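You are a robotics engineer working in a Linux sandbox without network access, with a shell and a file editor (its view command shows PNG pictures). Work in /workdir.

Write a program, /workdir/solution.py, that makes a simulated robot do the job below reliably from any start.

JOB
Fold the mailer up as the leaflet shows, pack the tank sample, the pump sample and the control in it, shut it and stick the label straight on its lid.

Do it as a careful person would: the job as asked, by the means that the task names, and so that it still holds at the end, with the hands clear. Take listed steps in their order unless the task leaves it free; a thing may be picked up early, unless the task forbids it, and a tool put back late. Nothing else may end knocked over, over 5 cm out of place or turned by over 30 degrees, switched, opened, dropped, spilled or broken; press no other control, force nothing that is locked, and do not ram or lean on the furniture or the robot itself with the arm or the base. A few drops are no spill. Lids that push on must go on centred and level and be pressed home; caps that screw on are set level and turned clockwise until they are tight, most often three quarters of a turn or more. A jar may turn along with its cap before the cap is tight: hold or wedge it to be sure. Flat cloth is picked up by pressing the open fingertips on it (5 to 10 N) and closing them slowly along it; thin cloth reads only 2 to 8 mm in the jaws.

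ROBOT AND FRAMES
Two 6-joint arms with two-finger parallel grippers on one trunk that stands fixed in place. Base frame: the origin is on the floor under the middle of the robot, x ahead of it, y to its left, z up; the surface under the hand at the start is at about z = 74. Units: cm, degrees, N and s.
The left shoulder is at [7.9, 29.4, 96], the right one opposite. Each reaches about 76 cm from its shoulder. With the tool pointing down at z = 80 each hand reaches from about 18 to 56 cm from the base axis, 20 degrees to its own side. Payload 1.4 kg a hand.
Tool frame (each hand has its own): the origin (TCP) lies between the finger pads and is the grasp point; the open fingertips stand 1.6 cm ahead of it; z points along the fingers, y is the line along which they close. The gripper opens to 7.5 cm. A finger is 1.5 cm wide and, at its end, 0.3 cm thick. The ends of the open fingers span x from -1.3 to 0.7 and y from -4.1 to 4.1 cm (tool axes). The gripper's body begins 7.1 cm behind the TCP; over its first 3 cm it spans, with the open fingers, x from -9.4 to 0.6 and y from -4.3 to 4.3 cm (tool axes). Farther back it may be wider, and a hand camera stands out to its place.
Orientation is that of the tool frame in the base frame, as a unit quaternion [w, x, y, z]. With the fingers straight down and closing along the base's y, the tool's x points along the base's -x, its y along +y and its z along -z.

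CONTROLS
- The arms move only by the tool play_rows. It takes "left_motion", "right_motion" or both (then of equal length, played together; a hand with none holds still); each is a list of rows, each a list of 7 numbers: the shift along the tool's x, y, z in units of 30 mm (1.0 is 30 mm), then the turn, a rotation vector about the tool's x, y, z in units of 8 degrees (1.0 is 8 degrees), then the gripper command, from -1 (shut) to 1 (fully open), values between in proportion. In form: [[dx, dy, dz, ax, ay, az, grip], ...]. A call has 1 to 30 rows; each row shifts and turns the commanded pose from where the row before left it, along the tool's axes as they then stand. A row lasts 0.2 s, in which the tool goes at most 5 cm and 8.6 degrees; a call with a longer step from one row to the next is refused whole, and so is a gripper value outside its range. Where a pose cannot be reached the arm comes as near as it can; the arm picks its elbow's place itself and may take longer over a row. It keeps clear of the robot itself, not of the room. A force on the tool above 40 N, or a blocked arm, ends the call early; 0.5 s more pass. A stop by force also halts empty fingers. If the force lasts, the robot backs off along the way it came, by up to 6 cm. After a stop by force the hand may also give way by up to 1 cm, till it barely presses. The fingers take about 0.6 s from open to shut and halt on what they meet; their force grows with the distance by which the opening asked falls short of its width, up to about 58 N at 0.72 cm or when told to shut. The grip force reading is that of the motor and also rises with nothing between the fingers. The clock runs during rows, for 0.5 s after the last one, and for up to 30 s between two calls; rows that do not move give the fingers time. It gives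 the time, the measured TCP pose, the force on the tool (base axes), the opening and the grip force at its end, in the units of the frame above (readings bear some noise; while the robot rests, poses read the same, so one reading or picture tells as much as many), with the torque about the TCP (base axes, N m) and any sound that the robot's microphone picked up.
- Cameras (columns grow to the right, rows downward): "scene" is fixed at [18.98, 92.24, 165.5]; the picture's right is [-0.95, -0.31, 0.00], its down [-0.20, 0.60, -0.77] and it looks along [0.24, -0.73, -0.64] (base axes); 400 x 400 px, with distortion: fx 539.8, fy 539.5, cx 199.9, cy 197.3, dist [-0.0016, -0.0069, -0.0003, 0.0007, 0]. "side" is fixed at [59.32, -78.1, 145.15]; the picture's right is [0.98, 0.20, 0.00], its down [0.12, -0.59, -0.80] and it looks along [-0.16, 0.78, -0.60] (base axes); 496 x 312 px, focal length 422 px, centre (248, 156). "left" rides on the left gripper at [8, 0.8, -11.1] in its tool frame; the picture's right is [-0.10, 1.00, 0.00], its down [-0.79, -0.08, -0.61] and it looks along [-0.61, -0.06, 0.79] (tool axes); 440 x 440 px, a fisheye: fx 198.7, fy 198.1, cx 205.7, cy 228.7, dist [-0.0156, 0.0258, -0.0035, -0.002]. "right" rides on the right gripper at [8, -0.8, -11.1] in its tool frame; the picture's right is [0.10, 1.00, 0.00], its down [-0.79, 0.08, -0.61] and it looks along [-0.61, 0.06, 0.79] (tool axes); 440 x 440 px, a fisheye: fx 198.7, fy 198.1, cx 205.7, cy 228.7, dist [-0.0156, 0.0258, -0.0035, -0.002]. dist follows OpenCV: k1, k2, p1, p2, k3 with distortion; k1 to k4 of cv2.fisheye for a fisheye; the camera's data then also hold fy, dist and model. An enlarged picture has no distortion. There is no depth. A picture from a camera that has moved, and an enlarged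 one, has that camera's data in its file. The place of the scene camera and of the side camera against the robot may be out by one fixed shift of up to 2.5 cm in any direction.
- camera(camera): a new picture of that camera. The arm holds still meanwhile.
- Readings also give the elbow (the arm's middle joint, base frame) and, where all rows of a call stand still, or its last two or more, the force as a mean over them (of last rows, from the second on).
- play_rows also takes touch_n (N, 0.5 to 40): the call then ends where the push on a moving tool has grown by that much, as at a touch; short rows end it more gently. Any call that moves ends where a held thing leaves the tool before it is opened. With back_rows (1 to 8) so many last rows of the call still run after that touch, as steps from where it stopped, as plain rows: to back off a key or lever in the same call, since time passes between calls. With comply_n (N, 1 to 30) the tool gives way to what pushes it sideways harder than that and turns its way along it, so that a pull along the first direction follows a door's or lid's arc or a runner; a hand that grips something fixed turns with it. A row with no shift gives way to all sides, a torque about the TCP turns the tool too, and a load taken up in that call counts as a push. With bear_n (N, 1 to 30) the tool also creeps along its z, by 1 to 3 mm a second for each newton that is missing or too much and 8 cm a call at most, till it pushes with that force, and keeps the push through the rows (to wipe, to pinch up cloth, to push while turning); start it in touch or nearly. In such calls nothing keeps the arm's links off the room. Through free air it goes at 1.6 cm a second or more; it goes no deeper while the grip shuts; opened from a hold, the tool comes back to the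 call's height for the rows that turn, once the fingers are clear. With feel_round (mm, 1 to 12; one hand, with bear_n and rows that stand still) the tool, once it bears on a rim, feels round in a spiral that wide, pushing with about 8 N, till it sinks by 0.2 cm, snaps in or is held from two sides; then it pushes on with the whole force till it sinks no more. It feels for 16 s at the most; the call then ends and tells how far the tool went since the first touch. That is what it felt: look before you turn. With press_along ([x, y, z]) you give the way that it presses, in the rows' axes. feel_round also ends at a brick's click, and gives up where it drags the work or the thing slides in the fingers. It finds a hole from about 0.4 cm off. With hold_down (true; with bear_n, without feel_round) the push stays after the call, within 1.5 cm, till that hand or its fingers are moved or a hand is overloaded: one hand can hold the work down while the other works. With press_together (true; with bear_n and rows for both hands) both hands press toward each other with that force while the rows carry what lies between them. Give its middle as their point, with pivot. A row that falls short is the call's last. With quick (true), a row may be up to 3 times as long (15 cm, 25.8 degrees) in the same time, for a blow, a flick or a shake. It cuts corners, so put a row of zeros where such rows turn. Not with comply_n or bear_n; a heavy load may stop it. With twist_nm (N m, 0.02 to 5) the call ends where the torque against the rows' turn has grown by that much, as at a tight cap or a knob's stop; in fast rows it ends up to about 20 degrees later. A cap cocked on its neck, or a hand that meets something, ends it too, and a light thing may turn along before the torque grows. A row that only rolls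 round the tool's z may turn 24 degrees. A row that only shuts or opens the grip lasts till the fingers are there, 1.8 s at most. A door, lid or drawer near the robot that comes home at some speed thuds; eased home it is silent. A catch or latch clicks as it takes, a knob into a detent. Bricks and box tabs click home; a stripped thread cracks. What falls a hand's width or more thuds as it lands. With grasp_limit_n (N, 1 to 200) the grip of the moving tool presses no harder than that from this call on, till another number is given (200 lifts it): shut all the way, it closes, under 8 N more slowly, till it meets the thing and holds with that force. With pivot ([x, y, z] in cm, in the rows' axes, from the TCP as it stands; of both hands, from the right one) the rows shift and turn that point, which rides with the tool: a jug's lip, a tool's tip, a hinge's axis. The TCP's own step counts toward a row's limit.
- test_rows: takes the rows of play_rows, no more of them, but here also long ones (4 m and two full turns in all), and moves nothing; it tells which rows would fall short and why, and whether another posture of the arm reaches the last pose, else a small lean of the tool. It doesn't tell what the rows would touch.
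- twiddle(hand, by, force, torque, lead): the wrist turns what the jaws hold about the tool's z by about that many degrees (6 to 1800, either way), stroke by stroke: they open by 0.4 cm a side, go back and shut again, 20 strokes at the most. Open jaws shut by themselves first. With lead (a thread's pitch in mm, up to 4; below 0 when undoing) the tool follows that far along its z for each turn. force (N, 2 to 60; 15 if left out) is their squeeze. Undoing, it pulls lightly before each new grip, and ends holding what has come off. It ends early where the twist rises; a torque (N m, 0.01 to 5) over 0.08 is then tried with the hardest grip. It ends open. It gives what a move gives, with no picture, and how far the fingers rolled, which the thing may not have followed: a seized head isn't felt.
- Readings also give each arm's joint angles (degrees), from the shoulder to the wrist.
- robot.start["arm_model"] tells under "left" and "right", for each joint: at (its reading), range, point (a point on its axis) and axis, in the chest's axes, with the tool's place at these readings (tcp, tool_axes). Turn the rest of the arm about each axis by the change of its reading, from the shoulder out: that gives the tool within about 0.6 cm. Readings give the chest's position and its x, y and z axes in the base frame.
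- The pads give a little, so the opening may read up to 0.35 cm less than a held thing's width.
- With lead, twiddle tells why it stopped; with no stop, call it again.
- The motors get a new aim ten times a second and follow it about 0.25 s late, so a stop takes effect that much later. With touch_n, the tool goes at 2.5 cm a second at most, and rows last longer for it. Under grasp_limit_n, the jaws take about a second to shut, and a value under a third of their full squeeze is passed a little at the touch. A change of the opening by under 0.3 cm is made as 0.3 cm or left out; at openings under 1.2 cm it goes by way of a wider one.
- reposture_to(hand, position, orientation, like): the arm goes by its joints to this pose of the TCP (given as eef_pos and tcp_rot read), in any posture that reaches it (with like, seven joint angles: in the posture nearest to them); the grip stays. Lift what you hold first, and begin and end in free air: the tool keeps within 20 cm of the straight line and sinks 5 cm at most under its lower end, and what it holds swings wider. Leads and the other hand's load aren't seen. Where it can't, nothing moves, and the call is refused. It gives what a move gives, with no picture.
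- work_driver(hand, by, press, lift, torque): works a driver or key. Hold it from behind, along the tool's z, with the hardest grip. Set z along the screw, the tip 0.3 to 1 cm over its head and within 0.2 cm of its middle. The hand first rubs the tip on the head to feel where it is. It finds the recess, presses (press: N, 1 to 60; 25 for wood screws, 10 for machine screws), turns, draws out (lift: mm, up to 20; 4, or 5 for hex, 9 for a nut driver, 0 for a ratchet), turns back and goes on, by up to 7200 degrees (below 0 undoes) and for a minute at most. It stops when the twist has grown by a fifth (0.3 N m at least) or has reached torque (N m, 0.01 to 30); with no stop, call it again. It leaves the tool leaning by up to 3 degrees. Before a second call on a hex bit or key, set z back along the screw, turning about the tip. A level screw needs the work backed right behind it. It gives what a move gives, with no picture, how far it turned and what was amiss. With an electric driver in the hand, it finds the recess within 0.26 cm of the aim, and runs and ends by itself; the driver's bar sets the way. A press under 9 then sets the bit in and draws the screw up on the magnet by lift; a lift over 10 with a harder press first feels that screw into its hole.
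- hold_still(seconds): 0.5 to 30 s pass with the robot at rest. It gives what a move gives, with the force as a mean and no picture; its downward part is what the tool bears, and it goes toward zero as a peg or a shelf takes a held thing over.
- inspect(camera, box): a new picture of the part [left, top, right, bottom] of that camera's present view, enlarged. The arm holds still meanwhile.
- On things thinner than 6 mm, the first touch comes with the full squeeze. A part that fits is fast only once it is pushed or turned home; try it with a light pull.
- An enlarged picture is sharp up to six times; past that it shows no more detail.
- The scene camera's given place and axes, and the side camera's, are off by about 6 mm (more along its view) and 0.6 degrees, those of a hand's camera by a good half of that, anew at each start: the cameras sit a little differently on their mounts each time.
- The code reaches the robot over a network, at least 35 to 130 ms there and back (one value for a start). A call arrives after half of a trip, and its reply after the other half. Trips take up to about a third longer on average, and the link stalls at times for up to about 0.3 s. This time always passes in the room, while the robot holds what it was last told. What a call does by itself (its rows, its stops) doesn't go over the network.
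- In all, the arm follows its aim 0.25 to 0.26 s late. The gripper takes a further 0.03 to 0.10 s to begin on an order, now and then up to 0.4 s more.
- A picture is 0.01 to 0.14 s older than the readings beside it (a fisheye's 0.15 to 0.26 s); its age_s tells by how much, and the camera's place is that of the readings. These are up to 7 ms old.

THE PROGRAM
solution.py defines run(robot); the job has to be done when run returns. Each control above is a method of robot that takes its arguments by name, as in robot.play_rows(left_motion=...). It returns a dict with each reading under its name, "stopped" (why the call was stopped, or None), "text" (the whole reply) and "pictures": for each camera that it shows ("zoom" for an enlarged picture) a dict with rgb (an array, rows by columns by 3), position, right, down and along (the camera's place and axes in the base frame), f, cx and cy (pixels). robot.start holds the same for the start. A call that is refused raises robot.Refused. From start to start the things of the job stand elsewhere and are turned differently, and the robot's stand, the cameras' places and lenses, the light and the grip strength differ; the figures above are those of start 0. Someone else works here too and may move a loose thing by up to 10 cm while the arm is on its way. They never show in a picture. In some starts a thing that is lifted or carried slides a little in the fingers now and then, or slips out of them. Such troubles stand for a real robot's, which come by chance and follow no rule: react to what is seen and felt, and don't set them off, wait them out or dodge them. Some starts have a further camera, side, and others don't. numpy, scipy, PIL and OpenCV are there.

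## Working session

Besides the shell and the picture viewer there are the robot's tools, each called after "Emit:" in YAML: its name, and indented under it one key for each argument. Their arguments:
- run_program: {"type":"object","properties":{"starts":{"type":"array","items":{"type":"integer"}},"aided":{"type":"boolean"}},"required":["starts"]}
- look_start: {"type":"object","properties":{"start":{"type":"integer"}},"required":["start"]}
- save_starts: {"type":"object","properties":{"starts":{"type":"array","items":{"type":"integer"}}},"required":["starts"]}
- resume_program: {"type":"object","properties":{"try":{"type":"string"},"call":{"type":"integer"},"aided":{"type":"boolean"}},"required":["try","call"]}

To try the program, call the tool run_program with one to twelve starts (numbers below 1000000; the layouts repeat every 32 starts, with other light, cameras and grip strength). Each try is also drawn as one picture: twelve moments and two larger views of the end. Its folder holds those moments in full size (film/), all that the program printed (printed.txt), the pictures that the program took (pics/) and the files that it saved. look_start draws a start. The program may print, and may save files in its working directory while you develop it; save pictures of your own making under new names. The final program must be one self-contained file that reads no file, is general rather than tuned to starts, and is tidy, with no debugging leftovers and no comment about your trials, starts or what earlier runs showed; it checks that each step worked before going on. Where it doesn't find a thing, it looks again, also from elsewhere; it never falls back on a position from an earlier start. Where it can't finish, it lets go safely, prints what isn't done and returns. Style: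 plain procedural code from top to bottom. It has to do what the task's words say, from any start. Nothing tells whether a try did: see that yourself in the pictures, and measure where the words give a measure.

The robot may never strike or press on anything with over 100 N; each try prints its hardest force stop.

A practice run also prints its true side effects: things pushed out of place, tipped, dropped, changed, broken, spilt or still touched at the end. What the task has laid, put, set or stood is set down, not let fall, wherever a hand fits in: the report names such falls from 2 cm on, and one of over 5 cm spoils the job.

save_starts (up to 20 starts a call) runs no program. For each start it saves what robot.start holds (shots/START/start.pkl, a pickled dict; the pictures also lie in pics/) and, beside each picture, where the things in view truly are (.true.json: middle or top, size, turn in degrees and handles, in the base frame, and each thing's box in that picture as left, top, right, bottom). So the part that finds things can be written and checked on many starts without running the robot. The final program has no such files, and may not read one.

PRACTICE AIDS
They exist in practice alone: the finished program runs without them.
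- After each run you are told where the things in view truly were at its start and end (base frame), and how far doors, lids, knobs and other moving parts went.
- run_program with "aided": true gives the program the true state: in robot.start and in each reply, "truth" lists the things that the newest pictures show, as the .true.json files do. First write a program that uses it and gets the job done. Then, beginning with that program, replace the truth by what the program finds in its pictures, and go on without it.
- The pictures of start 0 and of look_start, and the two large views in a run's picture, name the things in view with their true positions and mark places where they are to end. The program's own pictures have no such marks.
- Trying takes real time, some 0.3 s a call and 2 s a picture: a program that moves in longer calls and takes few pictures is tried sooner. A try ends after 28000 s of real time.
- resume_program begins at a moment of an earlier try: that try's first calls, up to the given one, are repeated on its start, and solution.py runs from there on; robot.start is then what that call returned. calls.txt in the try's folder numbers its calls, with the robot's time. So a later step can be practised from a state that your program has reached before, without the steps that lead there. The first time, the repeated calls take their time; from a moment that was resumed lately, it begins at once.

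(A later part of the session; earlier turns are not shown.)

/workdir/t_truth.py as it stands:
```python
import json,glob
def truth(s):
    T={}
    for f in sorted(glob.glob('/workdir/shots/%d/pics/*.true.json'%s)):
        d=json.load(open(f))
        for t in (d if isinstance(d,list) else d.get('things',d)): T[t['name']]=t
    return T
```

Emit:
resume_program:
  try: "117_start83"
  call: 144
  aided: true

```text
start 83: the program ran to its end; ended at 338 s after 69 calls; force stops 0; side effects: lab box back is still touched; lab box left dust is still touched; lab box left back ear is still touched; picture: runs/120_start83/film.png
truly, at the start (base frame, cm): mailer middle [41.7, 11.8, 74.1], turned -86.0 degrees; tank sample middle [40.5, 40.3, 75.7], turned 20.0 degrees; mailer inside top [42.1, 11.8, 74.3], turned -86.0 degrees; pump sample middle [62.9, 40.2, 75.7], turned 179.0 degrees; control middle [68.8, 27.4, 75.7], turned 73.0 degrees; label middle [43.5, -22.2, 81.5], turned -102.0 degrees; mailer right front ear middle [34.6, 0.5, 74.1], turned to -0.0 degrees (shut 90.0, open 0.0); mailer front wall middle [33.7, 11.2, 74.1], turned to 0.0 degrees (shut 90.0, open 0.0); mailer right outer wall middle [42.6, 0.1, 74.1], turned to -0.0 degrees (shut 90.0, open 0.0); mailer right wall top middle [42.8, -3.1, 74.1], turned to -0.0 degrees (shut 90.0, open 0.0); mailer right inner wall middle [43.1, -6.3, 74.1], turned to -0.0 degrees (shut 90.0, open 0.0); mailer left front ear middle [33.0, 21.9, 74.1], turned to -0.0 degrees (shut 90.0, open 0.0); mailer left wall top middle [40.5, 26.8, 74.1], turned to -0.0 degrees (shut 90.0, open 0.0); mailer left inner wall middle [40.3, 29.9, 74.1], turned to -0.0 degrees (shut 90.0, open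 0.0); mailer left outer wall middle [40.8, 23.5, 74.1], turned to -0.0 degrees (shut 90.0, open 0.0); mailer right back ear middle [50.4, 1.7, 74.1], turned to 0.0 degrees (shut 90.0, open 0.0)
truly, at the end (base frame, cm): mailer middle [39.5, 10.4, 74.2], turned -81.0 degrees; tank sample middle [53.7, 34.3, 75.7], turned 21.0 degrees; mailer inside top [39.9, 10.5, 74.3], turned -81.0 degrees; pump sample middle [62.9, 40.2, 75.7], turned 179.0 degrees; control middle [68.8, 27.4, 75.7], turned 73.0 degrees; label middle [43.5, -22.2, 81.5], turned -102.0 degrees; mailer left back ear middle [43.2, 21.8, 76.9], turned to -2.8 degrees (shut 90.0, open 0.0); mailer left lid wing middle [43.6, 21.0, 85.0], turned to -1.0 degrees (shut 90.0, open 0.0); mailer left outer wall middle [37.7, 22.0, 74.2], turned to 0.1 degrees (shut 90.0, open 0.0); mailer left wall top middle [37.2, 25.2, 74.2], turned to 0.3 degrees (shut 90.0, open 0.0); mailer back wall middle [44.7, 11.2, 77.1], turned to 87.5 degrees (shut 90.0, open 0.0); mailer lid middle [45.0, 11.3, 84.9], turned to 0.1 degrees (shut 90.0, open 0.0); mailer front wall middle [34.4, 9.6, 77.0], turned to 90.1 degrees (shut 90.0, open 0.0); mailer left inner wall middle [36.8, 28.3, 74.2], turned to -0.0 degrees (shut 90.0, open 0.0); mailer left front ear middle [32.1, 20.0, 76.9], turned to -19.5 degrees (shut 90.0, open 0.0); mailer right front ear middle [35.3, -1.0, 76.9], turned to -19.5 degrees (shut 90.0, open 0.0)
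truly, parts that move: mailer right front ear turns from 90 (shut) to 0 (open) degrees: -0 at the start, -43.4 to 0.1 on the way, -19.5 at the end; mailer front wall turns from 90 (shut) to 0 (open) degrees: 0 at the start, 0 to 153 on the way, 90.1 at the end; mailer right outer wall turns from 90 (shut) to 0 (open) degrees: -0 at the start, -0 to 1 on the way, 0 at the end; mailer right wall top turns from 90 (shut) to 0 (open) degrees: -0 at the start, -0 to 0.4 on the way, 0.4 at the end; mailer right inner wall turns from 90 (shut) to 0 (open) degrees: -0 at the start, -0.1 to 0.2 on the way, 0.2 at the end; mailer left front ear turns from 90 (shut) to 0 (open) degrees: -0 at the start, -43.4 to 0.1 on the way, -19.5 at the end; mailer left wall top turns from 90 (shut) to 0 (open) degrees: -0 at the start, -0 to 0.3 on the way, 0.3 at the end; mailer left inner wall turns from 90 (shut) to 0 (open) degrees: -0 at the start, -0 to -0 on the way, -0 at the end
{'walls': array([46.25, 6, -75]), 'pry': array([40.25, 6, -60]), 'right': array([37.25, 8, -85]), 'left': array([41.75, -2, -90]), 'lid': array([40.25, 0, -85]), 'front': array([38.75, 10, -85])}
== 3 raise_back_wall call 144 t=205 wall=0
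   #146 tank sample [40.65 40.02] err [0.14 0]
   #159 [40.8 9.7 -76] err [0 0.1 -0.8]   ~fr=50(51) ~bk=-0(-1)
   probe base [0.2 0.1 -0.36] tilt 30 (31) ear [-0.11 -0.13 -0.66] 0 fr 50.0 (51)
   #177 [45.8 5.3 -75] err [-0.1 0 -0.7]   ~fr=79(51) bk=87 lid=0(-1)
== 4 stand_front_wall call 177 t=289 wall=181
   #182 [38.9 10.7 -84] err [0 -0.1 -0.3]   fr=50
   #197 [39.5 10.4 -81] err [0.1 0 -0.4]   fr=80(80) LfrE=-1(-0) LbkE=-3 RfrE=-1(-0)
   #213 [39.5 10.4 -81] err [0 0 -0.7]   fr=90(91) LfrE=-20(-2) RfrE=-20(1)
== end call 213 t=337 wall=353
```

```bash
cd /workdir; ls; wc -l src/*.py; cat dev.py; cat solution.py; cat dry.py
```

```text
__pycache__
calan.py
calan2.py
calan3.py
d1.txt
d2.txt
dev.py
dry.py
e1.py
e2.py
e3.py
e4.py
e5.py
e6.py
e7.py
e8.py
e9.py
ed.py
ex.py
fing.py
fitcoll.py
kin.py
lg.sh
lib.py
mont.py
old_dev.py
old_dev2.py
old_fold_v1.py
old_lid_P2.py
pics
pics.sh
planB.py
planC.py
planD.py
pp.sh
probe.pkl
runs
shots
showl.py
showv.py
sites.pkl
solution.py
src
src_v1
src_v2
src_v3
src_v4
src_v5
src_v6
st
st_a.pkl
start0
t.py
t_cal.py
t_col.py
t_ear.py
t_edge0.py
t_edge1.py
t_find.py
t_fit.py
t_lag.py
t_m2.py
t_merit.py
t_park.py
t_path.py
t_probe.py
t_q.py
t_s.py
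t_site.py
t_site2.py
t_site3.py
t_things.py
t_top.py
t_truth.py
t_turn.py
t_txt.py
t_x.py
v
views
vis.py
   363 src/a_core.py
   289 src/b_cam.py
   137 src/c_survey.py
    71 src/d_mailer.py
   111 src/d_room.py
   170 src/d_sight.py
   141 src/d_things.py
   395 src/e_fold.py
   160 src/f_lid.py
   152 src/g_jars.py
   121 src/h_label.py
   167 src/i_plan.py
   230 src/z_run.py
  2507 total
# development helpers: loads the src files into this namespace
import glob,pickle,time,json,os,traceback
for _f in sorted(glob.glob('/workdir/src/*.py')): exec(compile(open(_f).read(),_f,'exec'))
np.set_printoptions(precision=2,suppress=True,linewidth=180,formatter={'float':lambda x:'%g'%round(x+0.0,2)})
TRUTH={};N=[0];RUN=os.path.basename(os.getcwd()).replace('start','');DEV={'step':0,'keep':True}
HEAVY=('cameras','bare','rooms','sights','arm','prying')
def _dump(name,heavy):
    os.makedirs('/workdir/st/'+RUN,exist_ok=True)
    pickle.dump(({k:v for k,v in K.items() if k!='robot' and (heavy or k not in HEAVY)},TRUTH,N[0],DEV['step']),open('/workdir/st/%s/%s.pkl'%(RUN,name),'wb'))
import builtins
def print(*a,**k):
    if DEV.get('quiet'):
        with open('log.txt','a') as f: builtins.print(*a,**k,file=f)
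        if str(a[0]).startswith(('TROUBLE','== end')): builtins.print(STEPS[min(DEV['step'],len(STEPS)-1)].__name__,*a,**k)
    else: builtins.print(*a,**k)
_call=call
def call(name,**a):
    if RUN[:3].isdigit(): _dump('c%03d'%N[0],False)
    r=_call(name,**a);N[0]+=1
    for t in r.get('truth',[]) or []: TRUTH[t['name']]=dict(t,n=N[0])
    if 'text' in r and name not in('camera','inspect'):
        ex=[l for l in r['text'].split('\n') if not (l.split(':')[0] in ('t','chest position','chest axes') or l.startswith(('left_','right_')) or 'joints allow' in l or l.startswith('stops so far'))]
        F={h:np.linalg.norm(r[h+'_wrist_force']) for h in HANDS if h+'_wrist_force' in r}
        if F and max(F.values())>30: ex.append('F %s'%np.round(list(F.values())))
        if ex: print('   !',N[0],' | '.join(ex)[:200])
    return r
def load(robot,run,n):
    """state of an earlier run at call n"""
    heavy=[pickle.load(open(f,'rb')) for f in sorted(glob.glob('/workdir/st/%s/s*.pkl'%run))]
    heavy=[h for h in heavy if h[2]<=n][-1]
    k,t,m,s=heavy if heavy[2]==n else pickle.load(open('/workdir/st/%s/c%03d.pkl'%(run,n),'rb'))
    K.clear();K.update(heavy[0]);K.update(k);K['robot']=robot;TRUTH.update(t);N[0]=m;DEV['step']=s
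    if abs(robot.start['t']-K['last']['t'])>2: print('STATE MISMATCH',robot.start['t'],K['last']['t'])
    _dump('s%03d'%N[0],True)
def truth_pose():
    t=TRUTH['mailer'];return vec(*t['centre'][:2],t['yaw'])
TN={'front':'front wall','back':'back wall','lid':'lid','tuck':'tuck flap'}
for _s in ('left','right'):
    TN.update({_s+' front ear':_s+' front ear',_s+' back ear':_s+' back ear',_s+' outer':_s+' outer wall',_s+' top':_s+' wall top',_s+' inner':_s+' inner wall',_s+' wing':_s+' lid wing'})
def short(n): return n.replace('right ','R').replace('left ','L').replace(' ear','E').replace('front','fr').replace('back','bk').replace(' ','')
def angles(doubts=()):
    if 'mailer' not in TRUTH: print('   #%d'%N[0],K['pose'],*['%s=%.0f'%(short(k),K['folds'][k]) for k in doubts]);return
    t=TRUTH['mailer'];last=max(x['n'] for x in TRUTH.values());d=K['pose']-truth_pose()-K.get('toff',0);d[2]=wrap(d[2])
    out=[]
    for k,v in TN.items():
        x=TRUTH.get('mailer '+v)
        if x is None: continue
        mine=K['folds'].get(k,0)
        if k in doubts or abs(x['now']-DEV.setdefault('shown',{}).get(k,0))>2.5:
            DEV.setdefault('shown',{})[k]=x['now']
            out.append('%s%s=%.0f%s'%('' if x['n']>=last-2 else '~',short(k),x['now'],'(%.0f)'%mine if k in doubts else ''))
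    q=K.pop('quality',(1,1,0))
    print('   #%d'%N[0],np.round(truth_pose(),1),'err',np.round(d,1),'q%d/%d'%(100*q[0],100*q[1]) if q[1]<0.75 else '','tilt %s'%t['tilt'] if t['tilt']>1.5 else '',*out)
_fb=fell_behind
def fell_behind(h):
    (a,A,_),(b,B,_)=K['command'][h],reading(h);r=_fb(h)
    if r: print('   #%d behind'%N[0],h,b-a,'%.1f'%angle_between(A,B))
    return r
_refit=refit
def refit(*h,others=(),**d):
    try: return _refit(*h,others=others,**d)
    finally: angles([k.replace('_',' ') for k in d]+[k for o in others for k in o])
def loadpic(f):
    f=f.replace('.png','').replace('.json',''); c=json.load(open(f+'.json'))
    c['rgb']=cv2.imread(f+'.png')[:,:,::-1].copy(); return c
def tip(h,f=0):
    p,R=where(h);o,M=frame_of(K['pose']);return M.T@(p+R@vec(0,f*width(h)/2,1.6)-o)
def sh(t,h,f=0):
    p,R=where(h);g,G=K['goal'][h];o,M=frame_of(K['pose'])
    print('#%d %s %s tip=%s lag=%s/%.1f F=%s w=%.2f/%.0fN'%(N[0],t,h[0],tip(h,f),M.T@(p-g),angle_between(R,G),np.round(M.T@K['last'][h+'_wrist_force']),width(h),K['last'][h+'_gripper_force']))
def st(t='',size=44,c='scene',at=None):
    look(c,place(0,2,6) if at is None else at,size);angles()
    print('   ',t,*['%s lag=%s/%.1f w=%.2f push=%s'%(h[0],np.round(-lag(h)[:3],1),np.degrees(np.linalg.norm(lag(h)[3:])),width(h),np.round(K['push'][h],1)) for h in HANDS if np.abs(K['push'][h]).max()>0 or np.linalg.norm(lag(h)[:3])>0.4 or width(h)<7])
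def tjar(name): return vec(*TRUTH[name]['centre'][:2])+K['toff'][:2] if name in TRUTH and 'toff' in K else None
_find_jar=find_jar
def find_jar(v,name,*a):
    s=_find_jar(v,name,*a);t=tjar(name)
    print('   #%d'%N[0],name,s,'' if t is None or s is None else 'err %s'%(s-t));return s
_find_label=find_label
def find_label(v,*a):
    s=_find_label(v,*a);t=TRUTH.get('label')
    print('   #%d'%N[0],'label',s,'' if t is None or s is None else 'err %s'%(s-vec(*t['centre'][:2],t['yaw'])-K['toff']));return s
_look=look
def look(c,at=None,size=46.0):
    v=_look(c,at,size)
    if K.get('pose') is not None and DEV['keep'] and RUN[:3].isdigit():
        pickle.dump(dict(view=v,truth=dict(TRUTH),n=N[0],toff=K.get('toff'),pose=K['pose'],folds=dict(K['folds']),jars=dict(K['jars']),label=K['label'],tools={h:(*where(h),width(h)) for h in HANDS}),open('/workdir/views/%s_%03d_%s.pkl'%(RUN,N[0],c),'wb'))
    return v
def attempt(action,*a):
    try: action(*a);return True
    except Trouble as e:
        print('TROUBLE',N[0],action.__name__,str(e)[:110]);back_off();return False
def steps(robot,upto=99,tries=1,resume=None):
    """run the steps from the start or from a saved state"""
    if resume is None:
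        begin(robot)
        for t in robot.start.get('truth',[]) or []: TRUTH[t['name']]=dict(t,n=0)
    elif resume:
        load(robot,*resume)
        if 'front' not in K.get('sites',{'front':0}) or DEV.get('replan'): plan_sites();print(K['sites'])
    t0=time.time()
    for k in range(DEV['step'],min(upto,len(STEPS))):
        DEV['step']=k;_dump('s%03d'%N[0],True);step=STEPS[k]
        print('== %d %s call %d t=%.0f wall=%.0f'%(k,step.__name__,N[0],K['last']['t'],time.time()-t0))
        for count in range(tries):
            K['again']=count>0 or DEV.pop('again',False)
            if attempt(step): break
        else:
            st('fail',30);return False
        if k==0 and 'mailer' in TRUTH:
            K['toff']=K['pose']-truth_pose();K['toff'][2]=wrap(K['toff'][2]);print('   toff',K['toff'],'misfits',np.round([s['misfit'] for s in K['sights']],1),list(K['cameras']))
        if k==1: print('  ',*['%s%s'%(a[0],b) for a,b in K['sites'].items()])
    DEV['step']=min(upto,len(STEPS));_dump('s%03d'%N[0],True)
    if upto>=len(STEPS): park(*HANDS)
    print('== end call %d t=%.0f wall=%.0f'%(N[0],K['last']['t'],time.time()-t0));return True
def PROBE(t):
    (o,A),folds,_=t
    for c in K['fixed']: _look(c,o,50)
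    m=TRUTH.get('mailer');e=TRUTH.get('mailer left back ear')
    if m: print('   probe base',vec(*m['centre'])+(*K['toff'][:2],0)-o,'tilt',m['tilt'],'(%.0f)'%np.degrees(np.arccos(A[2,2])),'ear',vec(*e['centre'])+(*K['toff'][:2],0)-(o+A@vec(-10.8,8.1,0.15)),N[0]-e['n'],'fr',TRUTH['mailer front wall']['now'],'(%.0f)'%folds['front'])
import sys; sys.path.insert(0,'/workdir')
from dev import *
def run(robot):
    steps(robot,5,1,('117_83',144))
# kinematic dry run of the whole job with vision replaced by the truth
import sys,glob,pickle,time
G={}
for f in sorted(glob.glob('/workdir/src/*.py')): exec(compile(open(f).read(),f,'exec'),G)
globals().update({k:v for k,v in G.items() if not k.startswith('__')})
from t_truth import truth
np.set_printoptions(precision=1,suppress=True,linewidth=200,formatter={'float':lambda x:'%g'%round(x+0.0,1)})
import os,traceback;NOSIDE=os.environ.get('NOSIDE')
class Fake:
    class Refused(Exception): pass
    def __init__(s,start):
        s.start=start;s.r={k:v for k,v in start.items() if k!='pictures'};s.r['t']=0;s.cmd={};s.log={};s.step='';s.calls=0;s.why={};s.pics=0
    def note(s,k,v,tag=''):
        d=s.log.setdefault(s.step,{})
        if v<d.get(k,99):
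            d[k]=v
            if v<3: s.why[s.step,k]=tag+'/'.join('%s%d'%(f.name[:9],f.lineno) for f in traceback.extract_stack()[3:] if '/src/' in f.filename and f.name not in('call','play','follow','move','shift'))[-20:]
    def setp(s,h,p,R,w=None):
        q,miss=inverse(h,p,R,reading(h)[2]);s.cmd[h]=(p,R)
        if miss>0.9 and os.environ.get('V') and 'v' not in s.log:
            s.log['v']={};print('MISS',h,p,np.degrees(reading(h)[2]),np.degrees(q),[(f.name,f.lineno) for f in traceback.extract_stack()[2:-4]])
        lim=K['arm'][h]['range'];s.note('slack',-10*miss if miss>0.9 else np.degrees(np.minimum(q-lim[:,0],lim[:,1]-q)).min(),'%s%d:'%(h[0],np.minimum(q-lim[:,0],lim[:,1]-q).argmin()))
        x,y,z,ww=Rotation.from_matrix(R).as_quat();a=np.zeros(7);a[JOINTS]=np.degrees(q)
        s.r.update({h+'_eef_pos':p,h+'_tcp_rot':[ww,x,y,z],h+'_joint angles':a});K['last']=s.r
        if w is not None: s.r[h+'_width']=max(w,3.5 if s.step in('x',) or K.get('jarmode') else 0.5)
    def play_rows(s,**a):
        s.calls+=1;n=len(a.get('left_motion') or a.get('right_motion'));s.r['t']+=0.2*n+0.7
        for i in range(n):
            for h in HANDS:
                if h+'_motion' in a:
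                    r=np.array(a[h+'_motion'][i]);p,R=s.cmd.get(h) or reading(h)[:2]
                    s.setp(h,p+R@r[:3]*3,R@turn(np.radians(r[3:6]*8)),(r[6]+1)/2*7.5)
            if i%2==0 or i==n-1:
                B={h:arm_balls(h,reading(h)[2],width(h)) for h in HANDS}
                for h in HANDS:
                    if K['label'] is not None and s.step!='stick_label': s.note('feeder',gap(B[h],[feeder_block()]))
                    if K['jars'] and not K.get('jarmode'): s.note('jars',gap(B[h],[jar_block(j) for j in K['jars'].values()]))
                    s.note('trunk',gap(hand_balls(*reading(h)[:2],OPEN),[TRUNK]))
                if K['label'] is not None and s.step in('raise_back_wall',) and width('right')<1 and K['way_down']:
                    p_,R_=where('right');g=wall_grip(68,(np.zeros(3),np.eye(3)));A_=R_@g[1].T;s.note('feeder',gap(mailer_balls((p_-A_@g[0],A_)),[feeder_block()]),'card')
                s.note('arms',gap_between(*B.values()))
        return dict(s.r,stopped=None,text='heard click' if a.get('grasp_limit_n')==30 else '')
    def reposture_to(s,**a): return dict(s.r,stopped=None,text='')
def dry(n,verbose=True):
    st=pickle.load(open(f'/workdir/shots/{n}/start.pkl','rb'));T=truth(n);rb=Fake(st);begin(rb);K['last']=rb.r
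    P=vec(*T['mailer']['centre'][:2],T['mailer']['yaw']);K['pose']=P
    def pics(k): rb.pics+=k
    def fake_refit(*a,**k):
        pts=mailer_balls()[:,:3];s=sum(showing(pts).values())
        if a and s<0.7: peek(a[0]);s=sum(showing(pts).values());rb.peeks+=1
        for n_ in set(k)-{'others'}: K['folds'].setdefault(n_.replace('_',' '),0)
        rb.note('shown',s);pics(len(showing(pts)))
    rb.peeks=0
    if NOSIDE: del K['fixed']['side']
    G.update(look=lambda *a:pics(1),fixed_views=lambda *a:[pics(2)],refit=fake_refit,
      find_jar=lambda v,name,near=None,*a:(vec(*T[name]['centre'][:2]) if near is None else near[:2]),find_label=lambda *a:vec(*T['label']['centre'][:2],T['label']['yaw']),measure_label_grip=lambda g:g,label_on_lid=lambda:np.zeros(3))
    x,y=np.mgrid[0:100:0.5,-60:70:0.5];edge={**dict.fromkeys((3,4,11,20,30,31),35),13:32,**dict.fromkeys((1,8,15,16,19),30),**dict.fromkeys((17,18,22,25,27,28),20)}.get(n,25)
    ymax=max(37,max(T[j]['centre'][1] for j in JARS)+4)
    if 'white lead' in T: ymax=min(c[1] for c in T['white lead']['corners'])
    G['bare_table']=lambda v:cv2.distanceTransform(np.uint8((x>edge)&(x<edge+43+10*(y>24))&(y<ymax-3*(x>edge+30))),cv2.DIST_L2,3)/2
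    G['table_edge']=lambda v:edge
    moves=[]
    for nm in('clear_jars','pack_jar'):
        def wrapd(f):
            def g(*a):
                K['jarmode']=True
                try: return f(*a)
                finally: K['jarmode']=False
            return g
        G[nm]=wrapd(globals()[nm])
    G['carry_jar']=lambda a,b,*r:(moves.append('%s%s'%(K['load'][0],a[-1])) if rb.step!='pack_jars' else 0,carry_jar(a,b,*r))[1]
    G['drag_blank']=lambda p:(drag_blank(p),moves.append('drag%s'%K['pose']))[0]
    sq=[]
    G['print']=lambda *a:len(a)>2 and sq.append('%s:%s%s'%(rb.step[:12],a[1][0],a[2]))
    K['swing']={h:best_swing(h) for h in HANDS};play({h:way_out(h) for h in HANDS});t0=time.time()
    try:
        for step in STEPS[1:]:
            rb.step=step.__name__;step()
    except Trouble as e: print('  TROUBLE',rb.step,e)
    print(n,' '.join('%s%s'%(k[0],v) for k,v in list(K.get('sites',{}).items())[:3]),best_prying(K['sites']['pry'])[1][0],len(moves),'t=%d'%rb.r['t'])
    lim=dict(shown=0.6,slack=-1,feeder=0.2,jars=0.2,trunk=-0.3,arms=-1.2)
    bad=['%s:%s=%.1f%s'%(s_[:12],k,v,'(%s)'%rb.why.get((s_,k)) if os.environ.get('V') else '') for s_,d in rb.log.items() for k,v in d.items() if v<lim[k]]
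    if bad or sq: print('     ',*bad,'| squeeze' if sq else '',*sq)
if __name__=='__main__':
    for n in (map(int,sys.argv[1:]) if sys.argv[1:] else range(32)): dry(n)
```

```bash
cd /workdir; cp -r src src_v7; cat src/a_core.py src/z_run.py
```

```text
"""Fold a roll-end mailer, pack three sample jars in it, shut it and label it."""
import re
import time

import cv2
import numpy as np
from scipy.ndimage import map_coordinates
from scipy.optimize import least_squares
from scipy.spatial.transform import Rotation

HANDS = ('left', 'right')
SIDE = {'left': 1, 'right': -1}
OTHER = {'left': 'right', 'right': 'left'}
TABLE = 74.0
UP = np.array([0.0, 0.0, 1.0])
JOINTS = [0, 1, 3, 4, 5, 6]
STIFFNESS = np.array([80, 80, 80, 17, 12, 12])
OPEN, SHUT = 7.5, 0.08

# All that the program knows: readings, commanded poses, calibration and the mailer's state.
K = {}


class Trouble(Exception):
    """A step that cannot be finished."""


def need(condition, complaint):
    if not condition:
        raise Trouble(complaint)


# ---------------------------------------------------------------- geometry

def vec(*v):
    return np.array(v, float)


def unit(v):
    v = np.asarray(v, float)
    return v / np.linalg.norm(v)


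def cross(a, b):
    return np.array([a[1] * b[2] - a[2] * b[1], a[2] * b[0] - a[0] * b[2], a[0] * b[1] - a[1] * b[0]])


def turn(v):
    """Rotation matrix of a rotation vector."""
    return cv2.Rodrigues(np.asarray(v, float))[0]


def spin(axis, degrees):
    return turn(unit(axis) * np.radians(degrees))


def rotvec(R):
    v = vec(R[2, 1] - R[1, 2], R[0, 2] - R[2, 0], R[1, 0] - R[0, 1]) / 2
    s, c = np.linalg.norm(v), (np.trace(R) - 1) / 2
    if c < -0.9:
        return Rotation.from_matrix(R).as_rotvec()
    return v if s < 1e-9 else v * np.arctan2(s, c) / s


def angle_between(A, B):
    return np.degrees(np.linalg.norm(rotvec(A.T @ B)))


def wrap(degrees):
    return (degrees + 180) % 360 - 180


def sin(degrees):
    return np.sin(np.radians(degrees))


def cos(degrees):
    return np.cos(np.radians(degrees))


def tan(degrees):
    return np.tan(np.radians(degrees))


def lerp(a, b, count):
    return [tuple(np.add(a, np.subtract(b, a) * k / count)) for k in range(1, count + 1)]


def tool(fingers, camera_side):
    """Tool axes from the way the fingers point and the side that the hand camera is on."""
    z = unit(fingers)
    x = unit(np.asarray(camera_side, float) - z * np.dot(camera_side, z))
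    return np.column_stack([x, cross(z, x), z])


# ---------------------------------------------------------------- arm model

def read_arm(model, chest):
    u, _, v = np.linalg.svd(np.array(model['tool_axes']).T)
    return dict(at=np.radians(model['at'])[JOINTS], range=np.radians(model['range'])[JOINTS],
                point=np.array(model['point'])[JOINTS] + chest, axis=[unit(model['axis'][j]) for j in JOINTS],
                tcp=np.array(model['tcp']) + chest, axes=u @ v)


def forward(hand, q):
    """Nominal tool pose for joint angles, with each joint's point and axis."""
    arm = K['arm'][hand]
    R, t = np.eye(3), np.zeros(3)
    points, axes = np.empty((6, 3)), np.empty((6, 3))
    for j in range(6):
        p, a = arm['point'][j], arm['axis'][j]
        points[j], axes[j] = R @ p + t, R @ a
        Q = turn(a * (q[j] - arm['at'][j]))
        t = t + R @ (p - Q @ p)
        R = R @ Q
    return R @ arm['tcp'] + t, R @ arm['axes'], points, axes


def inverse(hand, p, R, q):
    """Joint angles for a nominal pose, and by how much (cm) they miss it."""
    limits = K['arm'][hand]['range']
    for _ in range(40):
        a, A, points, axes = forward(hand, q)
        error = np.r_[p - a, 15 * rotvec(R @ A.T)]
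        if np.linalg.norm(error) < 0.02:
            break
        J = np.vstack([np.cross(axes, a - points).T, 15 * axes.T])
        pull = J.T @ error
        J[:, (q <= limits[:, 0]) & (pull < 0) | (q >= limits[:, 1]) & (pull > 0)] = 0
        step = np.linalg.solve(J.T @ J + (0.3 + 8 * np.linalg.norm(error)) * np.eye(6), J.T @ error)
        new = np.clip(q + step * min(1, 0.4 / np.abs(step).max()), limits[:, 0], limits[:, 1])
        if np.abs(new - q).max() < 1e-4:
            break
        q = new
    return q, np.linalg.norm(error)


# An arm's error: joint offsets, shift and turn of its mount, give of the joints under their
# own weight, shift and turn of the hand camera. These are the values to expect and their spread.
ERROR_MEAN = np.r_[np.zeros(6), 0, 0, 0, 0, -0.018, 0, np.radians([0, 0.05, 0.1, 0.3, 0.15, 0]), np.zeros(6)]
ERROR_SPREAD = np.r_[np.radians([0.6, 0.9, 1.2, 4.5, 2.5, 2.5]), 1.2, 0.6, 0.4, 0.006, 0.012, 0.004,
                     np.radians([0.001, 0.05, 0.15, 0.2, 0.2, 0.001]), 0.35, 0.35, 0.4, 0.006, 0.006, 0.006]


def weight_torques(points, axes, p, R):
    masses = ((1.2, (points[1] + points[2]) / 2), (0.9, (points[2] + points[3]) / 2),
              (0.45, (points[3] + points[4]) / 2), (0.4, points[5]), (0.7, p + R @ vec(-4, 0, -10)))
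    torques = np.zeros(6)
    for j in range(1, 6):
        arm = sum(m * (c - points[j]) for m, c in masses[j - 1:])
        torques[j] = 0.0981 * (arm[0] * axes[j][1] - arm[1] * axes[j][0])
    return torques


def true_pose(hand, p, R, q, error=None):
    """Where the tool truly is when it reads (p, R) at joint angles q."""
    e = K['error'][hand] if error is None else error
    a, A, points, axes = forward(hand, q)
    b, B, _, _ = forward(hand, q + e[:6] + e[12:18] * weight_torques(points, axes, a, A))
    mount, foot = turn(e[9:12]), K['arm'][hand]['point'][0]
    return foot + e[6:9] + mount @ (b + p - a - foot), mount @ B @ A.T @ R


def reading_for(hand, p, R, q):
    """The reading at which the tool truly is at (p, R), with its joint angles and their miss."""
    (a, A, _, _), miss = forward(hand, q), 0.0
    for _ in range(4):
        b, B = true_pose(hand, a, A, q)
        if np.linalg.norm(p - b) + 0.25 * angle_between(B, R) < 0.03:
            break
        a, A = a + p - b, R @ B.T @ A
        q, miss = inverse(hand, a, A, q)
    return a, A, q, miss


def reading(hand):
    r = K['last']
    w, x, y, z = r[hand + '_tcp_rot']
    return (np.array(r[hand + '_eef_pos'], float), Rotation.from_quat([x, y, z, w]).as_matrix(),
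            np.radians(r[hand + '_joint angles'])[JOINTS])


def where(hand):
    return true_pose(hand, *reading(hand))


def width(hand):
    return K['last'][hand + '_width']


def posture(hand, p, R):
    """Joint angles at which the tool truly is at a pose, and by how much they miss it."""
    foot, best = K['arm'][hand]['point'][0], (None, np.inf)
    wrist = p + R @ vec(-4.4, 0, -24) - foot
    for pitch, roll in ((90, 0), (45, 60), (45, -60)):
        start = np.radians([-SIDE[hand] * np.degrees(np.arctan2(wrist[1], wrist[0])), 35, 100, 30, pitch, roll])
        if best[1] > 5:
            best = min(best, reading_for(hand, p, R, start)[2:], key=lambda found: found[1])
    return best


def slack(hand, p, R):
    """Degrees that the joints have left at a pose; below 0 if it is out of reach."""
    q, miss = posture(hand, p, R)
    if miss > 0.1:
        return -10 * miss
    limits = K['arm'][hand]['range']
    room = np.degrees(np.minimum(q - limits[:, 0], limits[:, 1] - q))
    return (room - [0, 0, 12, 0, 8, 0]).min()


# ---------------------------------------------------------------- moving

def call(name, **arguments):
    reply = getattr(K['robot'], name)(**arguments)
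    if 't' in reply:
        K['last'] = {key: value for key, value in reply.items() if key != 'pictures'}
    K['clicks'] += sum('click' in line for line in reply['text'].split('\n') if line.startswith('heard'))
    return reply


def begin(robot):
    start = robot.start
    K.clear()
    K.update(robot=robot, last=start, clicks=0, command={}, goal={}, push={}, trim={},
             contact={hand: vec(0, 0, 1.6) for hand in HANDS}, opening={hand: OPEN for hand in HANDS},
             arm={hand: read_arm(start['arm_model'][hand], np.array(start['chest position'])) for hand in HANDS},
             error={hand: ERROR_MEAN.copy() for hand in HANDS}, sights=[], tips={},
             pose=None, folds={}, jars={}, label=None, again=False, holder=None, load=None, way_down=[], packed=[])
    K['cameras'] = {name: hand_view(name, picture) if name in HANDS else view_of(picture) for name, picture in start['pictures'].items()}
    K['fixed'] = {name: np.zeros(6) for name in K['cameras'] if name not in HANDS}
    for hand in HANDS:
        resume_from_reading(hand)


def resume_from_reading(hand):
    K['command'][hand] = reading(hand)
    K['goal'][hand] = where(hand)
    K['push'][hand], K['trim'][hand] = np.zeros(6), np.zeros(3)


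def give(hand, q, push):
    """The shift and turn by which the soft arm has to be sent beyond a pose to push there with a force and a moment."""
    p, R, points, axes = forward(hand, q)
    bend = (np.cross(axes, p + R @ K['contact'][hand] - points) @ push[:3] / 100 + axes @ push[3:]) / STIFFNESS
    return np.r_[bend @ np.cross(axes, p - points), bend @ axes]


def play(paths, speed=4.0, turning=8.0, rest=0, push=None, carrying=False, **options):
    """Move hands together through equally many true poses (p, R, opening or None); speeds are per row.

    A hand's push (N), one for all poses or one for each, is built up on the way and stays.
    A pose that is out of reach is left out. Returns whether the last one was reached."""
    hands, ends = list(paths), []
    rows, marks = {hand: [] for hand in hands}, {hand: [] for hand in hands}
    goal, command, opening = dict(K['goal']), dict(K['command']), dict(K['opening'])
    pushed = dict(K['push'])
    pushes = {hand: (push or {}).get(hand, pushed[hand]) for hand in hands}

    def add_row(hand, p, R, force):
        a, A, q = command[hand]
        b, B, q, _ = reading_for(hand, p + K['trim'][hand], R, q)
        beyond = give(hand, q, force)
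        shift, twist = A.T @ (b + beyond[:3] - a), np.degrees(rotvec(A.T @ turn(beyond[3:]) @ B))
        part = min(1, 4.95 / max(np.linalg.norm(shift), 1e-6), 8.55 / max(np.linalg.norm(twist), 1e-6))
        command[hand] = a + A @ shift * part, A @ turn(np.radians(twist) * part), q
        grip = float(np.clip(opening[hand] / OPEN * 2 - 1, -1, 1))
        rows[hand].append([*(shift * part / 3).tolist(), *(twist * part / 8).tolist(), grip])
        marks[hand].append((command[hand], (p, R), opening[hand], force))

    for k, stops in enumerate(zip(*paths.values())):
        count, push = 1, {hand: np.r_[force[k] if isinstance(force, list) else force, np.zeros(6)][:6] for hand, force in pushes.items()}
        for hand, (p, R, _) in zip(hands, stops):
            count = max(count, np.linalg.norm(p - goal[hand][0]) / speed, angle_between(goal[hand][1], R) / turning,
                        np.linalg.norm(push[hand] - pushed[hand]) / 5)
        count = int(np.ceil(count - 1e-6))
        for hand, (p, R, wide) in zip(hands, stops):
            a, A = goal[hand]
            opening[hand] = opening[hand] if wide is None else wide
            for f in np.arange(1, count + 1) / count:
                K['trim'][hand] = K['trim'][hand] * np.exp(-np.linalg.norm(p - a) / count / 8)
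                add_row(hand, a + (p - a) * f, A @ turn(rotvec(A.T @ R) * f), pushed[hand] + (push[hand] - pushed[hand]) * f)
            goal[hand], pushed[hand] = (p, R), push[hand]
        ends.append(len(rows[hands[0]]))
    for hand in hands:
        rows[hand] += [[0.0] * 6 + rows[hand][-1][6:]] * rest
        marks[hand] += marks[hand][-1:] * rest
    done, total = 0, len(rows[hands[0]])
    while done < total:
        reply = call('play_rows', **{hand + '_motion': rows[hand][done:done + 30] for hand in hands}, **options)
        short = re.search(r'out of reach.*?row (\d+)', reply['text'])
        folded_away = None if carrying else re.search(r'stopped in row (\d+).*held thing left', reply['text'])
        done = min(done + int((folded_away or short or (0, 30))[1]), total)
        for hand in hands:
            K['command'][hand], K['goal'][hand], K['opening'][hand], K['push'][hand] = marks[hand][done - 1]
            if (reply['stopped'] or short) and not folded_away:
                resume_from_reading(hand)
        for hand in HANDS if reply['stopped'] else hands if short else ():
            realign(hand)
        need(folded_away or not reply['stopped'], f"the {' and the '.join(hands)} hand was stopped ({reply['stopped']})")
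        if short and not folded_away:
            k = np.searchsorted(ends, done) + 1
            return k < len(ends) and play({hand: paths[hand][k:] for hand in hands}, speed, turning, rest,
                                          {hand: force[k:] if isinstance(force, list) else force for hand, force in pushes.items()}, carrying, **options)
    return True


def follow(hand, stops, push=None, **options):
    return play({hand: stops}, push=None if push is None else {hand: push}, **options)


def move(hand, p, R=None, opening=None, **options):
    return follow(hand, [(p, K['goal'][hand][1] if R is None else R, opening)], **options)


def shift(hand, by, **options):
    return move(hand, K['goal'][hand][0] + by, **options)


def set_jaws(hand, opening, rest=2, **options):
    return move(hand, K['goal'][hand][0], None, opening, rest=rest, **options)


def realign(hand):
    """After a stop only the robot knows the commanded pose. Set it anew, with the hand in free air."""
    p, R, _ = K['command'][hand]
    x, y, z, w = Rotation.from_matrix(R).as_quat().tolist()
    try:
        call('reposture_to', hand=hand, position=p.tolist(), orientation=[w, x, y, z], like=K['last'][hand + '_joint angles'])
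    except K['robot'].Refused:
        resume_from_reading(hand)


def fell_behind(hand):
    """The robot cuts a command short that would bring it too near itself. If it has, go on from where the free hand is."""
    (a, A, _), (b, B, _) = K['command'][hand], reading(hand)
    behind = not K['push'][hand].any() and (np.linalg.norm(a - b) > 1.0 or angle_between(A, B) > 2.0)
    if behind:
        resume_from_reading(hand)
        realign(hand)
    return behind


def settle(hand):
    """Take out what the joints' friction has left between a free hand and its goal, for the moves nearby."""
    miss = K['goal'][hand][0] - where(hand)[0]
    if np.linalg.norm(miss) < 0.8:
        K['trim'][hand] = K['trim'][hand] + miss


def lag(hand):
    """The shift and turn from where a hand is to its goal."""
    (p, R), (a, A) = K['goal'][hand], where(hand)
    return np.r_[p - a, rotvec(R @ A.T)]


def needed_push(hand, most):
    """The push that would bring a loaded hand to its goal, up to a force."""
    soft = np.column_stack([give(hand, K['command'][hand][2], load) for load in np.eye(6)])
    scale = vec(1, 1, 1, 0.05, 0.05, 0.05)
    A = soft * scale / scale[:, None]
    push = K['push'][hand] + scale * np.linalg.solve(A.T @ A + 1e-4 * np.eye(6), A.T @ (lag(hand) / scale))
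    return push * min(1, most / np.linalg.norm(push[:3]))


# ---------------------------------------------------------------- the job, step by step

def find_things():
    """Find the jars and the label, and choose where to work."""
    views = fixed_views() + [overview(hand) for hand in HANDS]
    K['label'] = find_label(views)
    need(K['label'] is not None, 'the label is not in view')
    card, edge = mailer_balls()[:, 0], table_edge(views)
    K['near'] = card.min() if edge is None else edge
    K['far'] = max(card.max() + 1, K['near'] + 38, 62)
    K['bare'] = bare_table(views)
    for name in JARS:
        spot = find_jar(views, name)
        if spot is None:
            search_jar(name)
        else:
            K['jars'][name] = spot
    plan_sites()


def lift_front_wall():
    """Bring the blank to where it is worked on, and pry its front wall up."""
    force, strokes, hand = 23, 0, 'right'
    for _ in range(22):
        refit(hand, front=14 if K['folds'].get('front', 0) > 1 else 0.1)
        if K['folds']['front'] > 45:
            return
        if lies_well(strokes):
            hand = best_prying(K['pose'])[1]
            make_room(moved(K['prying'][hand]['balls'], K['pose']))
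            park(OTHER[hand])
            if not attempt(pry_front_wall, hand, force):
                force = max(force - 3, 17)
        else:
            poses, room = route(K['sites']['pry'])
            make_room(K['rooms']['pry'], room)
            strokes += near_site(K['sites']['pry'], 2.5)
            attempt(drag_blank, poses)
    raise Trouble('the front wall does not come up')


def raise_back_wall():
    make_room(route(beside(K['sites']['walls'], 0, *TIPPED[:2]))[1], *(K['rooms'][stage] for stage in FOLDING))
    park('left')
    refit('right', front=6, back=3)
    tip_and_fork(K['sites']['walls'])
    check_hold(front=6, lid=4)


def stand_front_wall():
    hold_mailer('left')
    slide(K['sites']['front'])
    for force in (19, 24):
        crease_front_wall(force)
        check_hold(front=8, left_front_ear=4, right_front_ear=4)
        if K['folds']['front'] > 83:
            return
    need(K['folds']['front'] > 78, 'the front wall does not stay up')


def fold_ears(hand):
    hold_mailer(OTHER[hand])
    for name, fold in ((hand + ' back ear', fold_back_ear), (hand + ' front ear', fold_front_ear)):
        for _ in range(3):
            if K['folds'].get(name, 0) < 62:
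                slide(K['sites'][hand])
                fold(hand)
                check_hold([{name: angle} for angle in (-5, 10, 25, 40)])
                if fold is fold_back_ear:
                    K['folds'][name] = flap_angle(look(hand), name, range(-5, 111, 5))
        need(K['folds'][name] >= 50, f'the {name} does not stay folded')


def fold_side(hand):
    """Roll a side wall over its ears till it clicks. After a failure it is taken up from whatever state it has sprung back to."""
    parts = [hand + ' ' + part for part in ('outer', 'top', 'inner')]
    if not K['again']:
        K['clicks'] = 0
    elif K['clicks']:
        K['folds'].update(dict.fromkeys(parts, 90))
        return
    else:
        states = [dict(zip(parts, angles)) for angles in ((0, 0, 0), (20, 3, 3), (38, 4, 4), (52, 5, 5), (52, 35, 15), (50, 40, 68))]
        K['folds'].update(min(states, key=lambda state: sum(abs(state[part] - SET * K['folds'].get(part, 0)) for part in parts)))
        refit(hand, others=states, back=9, front=7, **{parts[0]: 5, parts[1]: 5, parts[2]: 6})
    outer = K['folds'].get(parts[0], 0)
    hold_mailer(OTHER[hand])
    slide(K['sites'][hand])
    if outer > 28:
        stop = rolling_stop(hand, outer, K['folds'][parts[1]] + K['folds'][parts[2]])
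        travel(hand, backed(stop, 6), backed(stop, 1), speed=3)
    else:
        raise_side(hand)
    roll_over(hand)
    seat_tab(hand)
    need(K['clicks'], f'the {hand} side wall did not click home')


def fold_right_ears():
    fold_ears('right')


def fold_right_side():
    fold_side('right')


def fold_left_ears():
    fold_ears('left')


def fold_left_side():
    fold_side('left')


def pack_jars():
    K['folds'].update(front=90, back=90)
    for _ in range(9):
        refit('left', back=3)
        put_back(K['sites']['lid'])
        name = next((name for name in JARS if name not in K['packed']), None)
        if name is None:
            return
        if name not in K['jars']:
            search_jar(name)
        if (np.abs((K['jars'][name] - K['pose'][:2]) @ frame_of(K['pose'])[1][:2, :2]) < (8, 5)).all():
            K['packed'].append(name)
            del K['jars'][name]
        else:
            pack_jar(name)
    raise Trouble('the jars do not stay in the mailer')


def fold_right_wing():
    refit('left', back=3, lid=4)
    put_back(K['sites']['lid'])
    hold_lid('left')
    crease_wing('right')
    leave_lid('left')


def lid_is_shut():
    """Look whether the lid is shut, or how far it has sprung back."""
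    states = [{'lid': lid, 'tuck': 76, 'left wing': 95} for lid in (17, 30, 42, 54, 66)]
    states += [{'lid': lid, 'tuck': tuck, 'left wing': wing} for lid in (0, 17) for tuck, wing in ((0, 0), (0, 95), (33, 95)) if K['again']]
    refit('left', others=states, lid=5)
    return K['folds']['lid'] > 84


def shut_lid():
    if K['again'] and lid_is_shut():
        return
    if K['folds'].get('tuck', 0) < 50:
        refit('right', back=2, lid=4)
        put_back(K['sites']['lid'])
        hold_lid('right')
        take_wing('left')
        break_tuck('right')
        refit('right', tuck=2)
        tilt_lid('left')
        refit('right', lid=1.5, tuck=1.5)
        take_ridge('right')
        free_wing('left')
        refit('left', lid=3)
        stand_behind('left')
    else:
        stand_behind('left')
        take_ridge('right')
    tuck_in('right')
    need(lid_is_shut(), 'the lid does not stay shut')


def stick_label():
    if not K['again'] or label_on_lid() is None:
        park('left')
        lay_label(peel_label())
    else:
        travel('left', dab_stop(0, 0, 3))
    press_label()
    off = label_on_lid()
    need(off is not None, 'the label is not on the lid')
    print(f'The label is {np.linalg.norm(off[:2]):.1f} cm from its place and turned by {abs(off[2]):.0f} degrees.')


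def back_off():
    """Set down what is held, let go and draw both hands back."""
    for hand in HANDS:
        K['contact'][hand] = vec(0, 0, 1.6)
    carrier = 'left' if K['load'] in JARS else K['holder'] or 'right'
    for hand in (OTHER[carrier], carrier):
        try:
            if hand == carrier and K['way_down'] and width(hand) > 0.1:
                follow(hand, K['way_down'], speed=1.5, push=0)
                if K['load'] in JARS and K['way_down'][-1][0][2] < TABLE + JAR_GRIP + 0.1:
                    K['jars'][K['load']] = where(hand)[0][:2]
            if not parked(hand):
                let_go(hand)
                park(hand)
        except Trouble:
            resume_from_reading(hand)
    K.update(way_down=[], load=None, holder=None)


def attempt(action, *arguments):
    """Do something, and back off if it fails. Returns whether it worked."""
    try:
        action(*arguments)
        return True
    except Trouble as trouble:
        print(f"{action.__name__.replace('_', ' ')}: {trouble}")
        back_off()
        return False


STEPS = (calibrate_on_blank, find_things, lift_front_wall, raise_back_wall, stand_front_wall, fold_right_ears, fold_right_side,
         fold_left_ears, fold_left_side, pack_jars, fold_right_wing, shut_lid, stick_label)


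def run(robot):
    begin(robot)
    for k, step in enumerate(STEPS):
        for count in range(4):
            K['again'] = count > 0
            if attempt(step):
                break
        else:
            print('Not done:', ', '.join(step.__name__.replace('_', ' ') for step in STEPS[k:]))
            return
    park(*HANDS)
```

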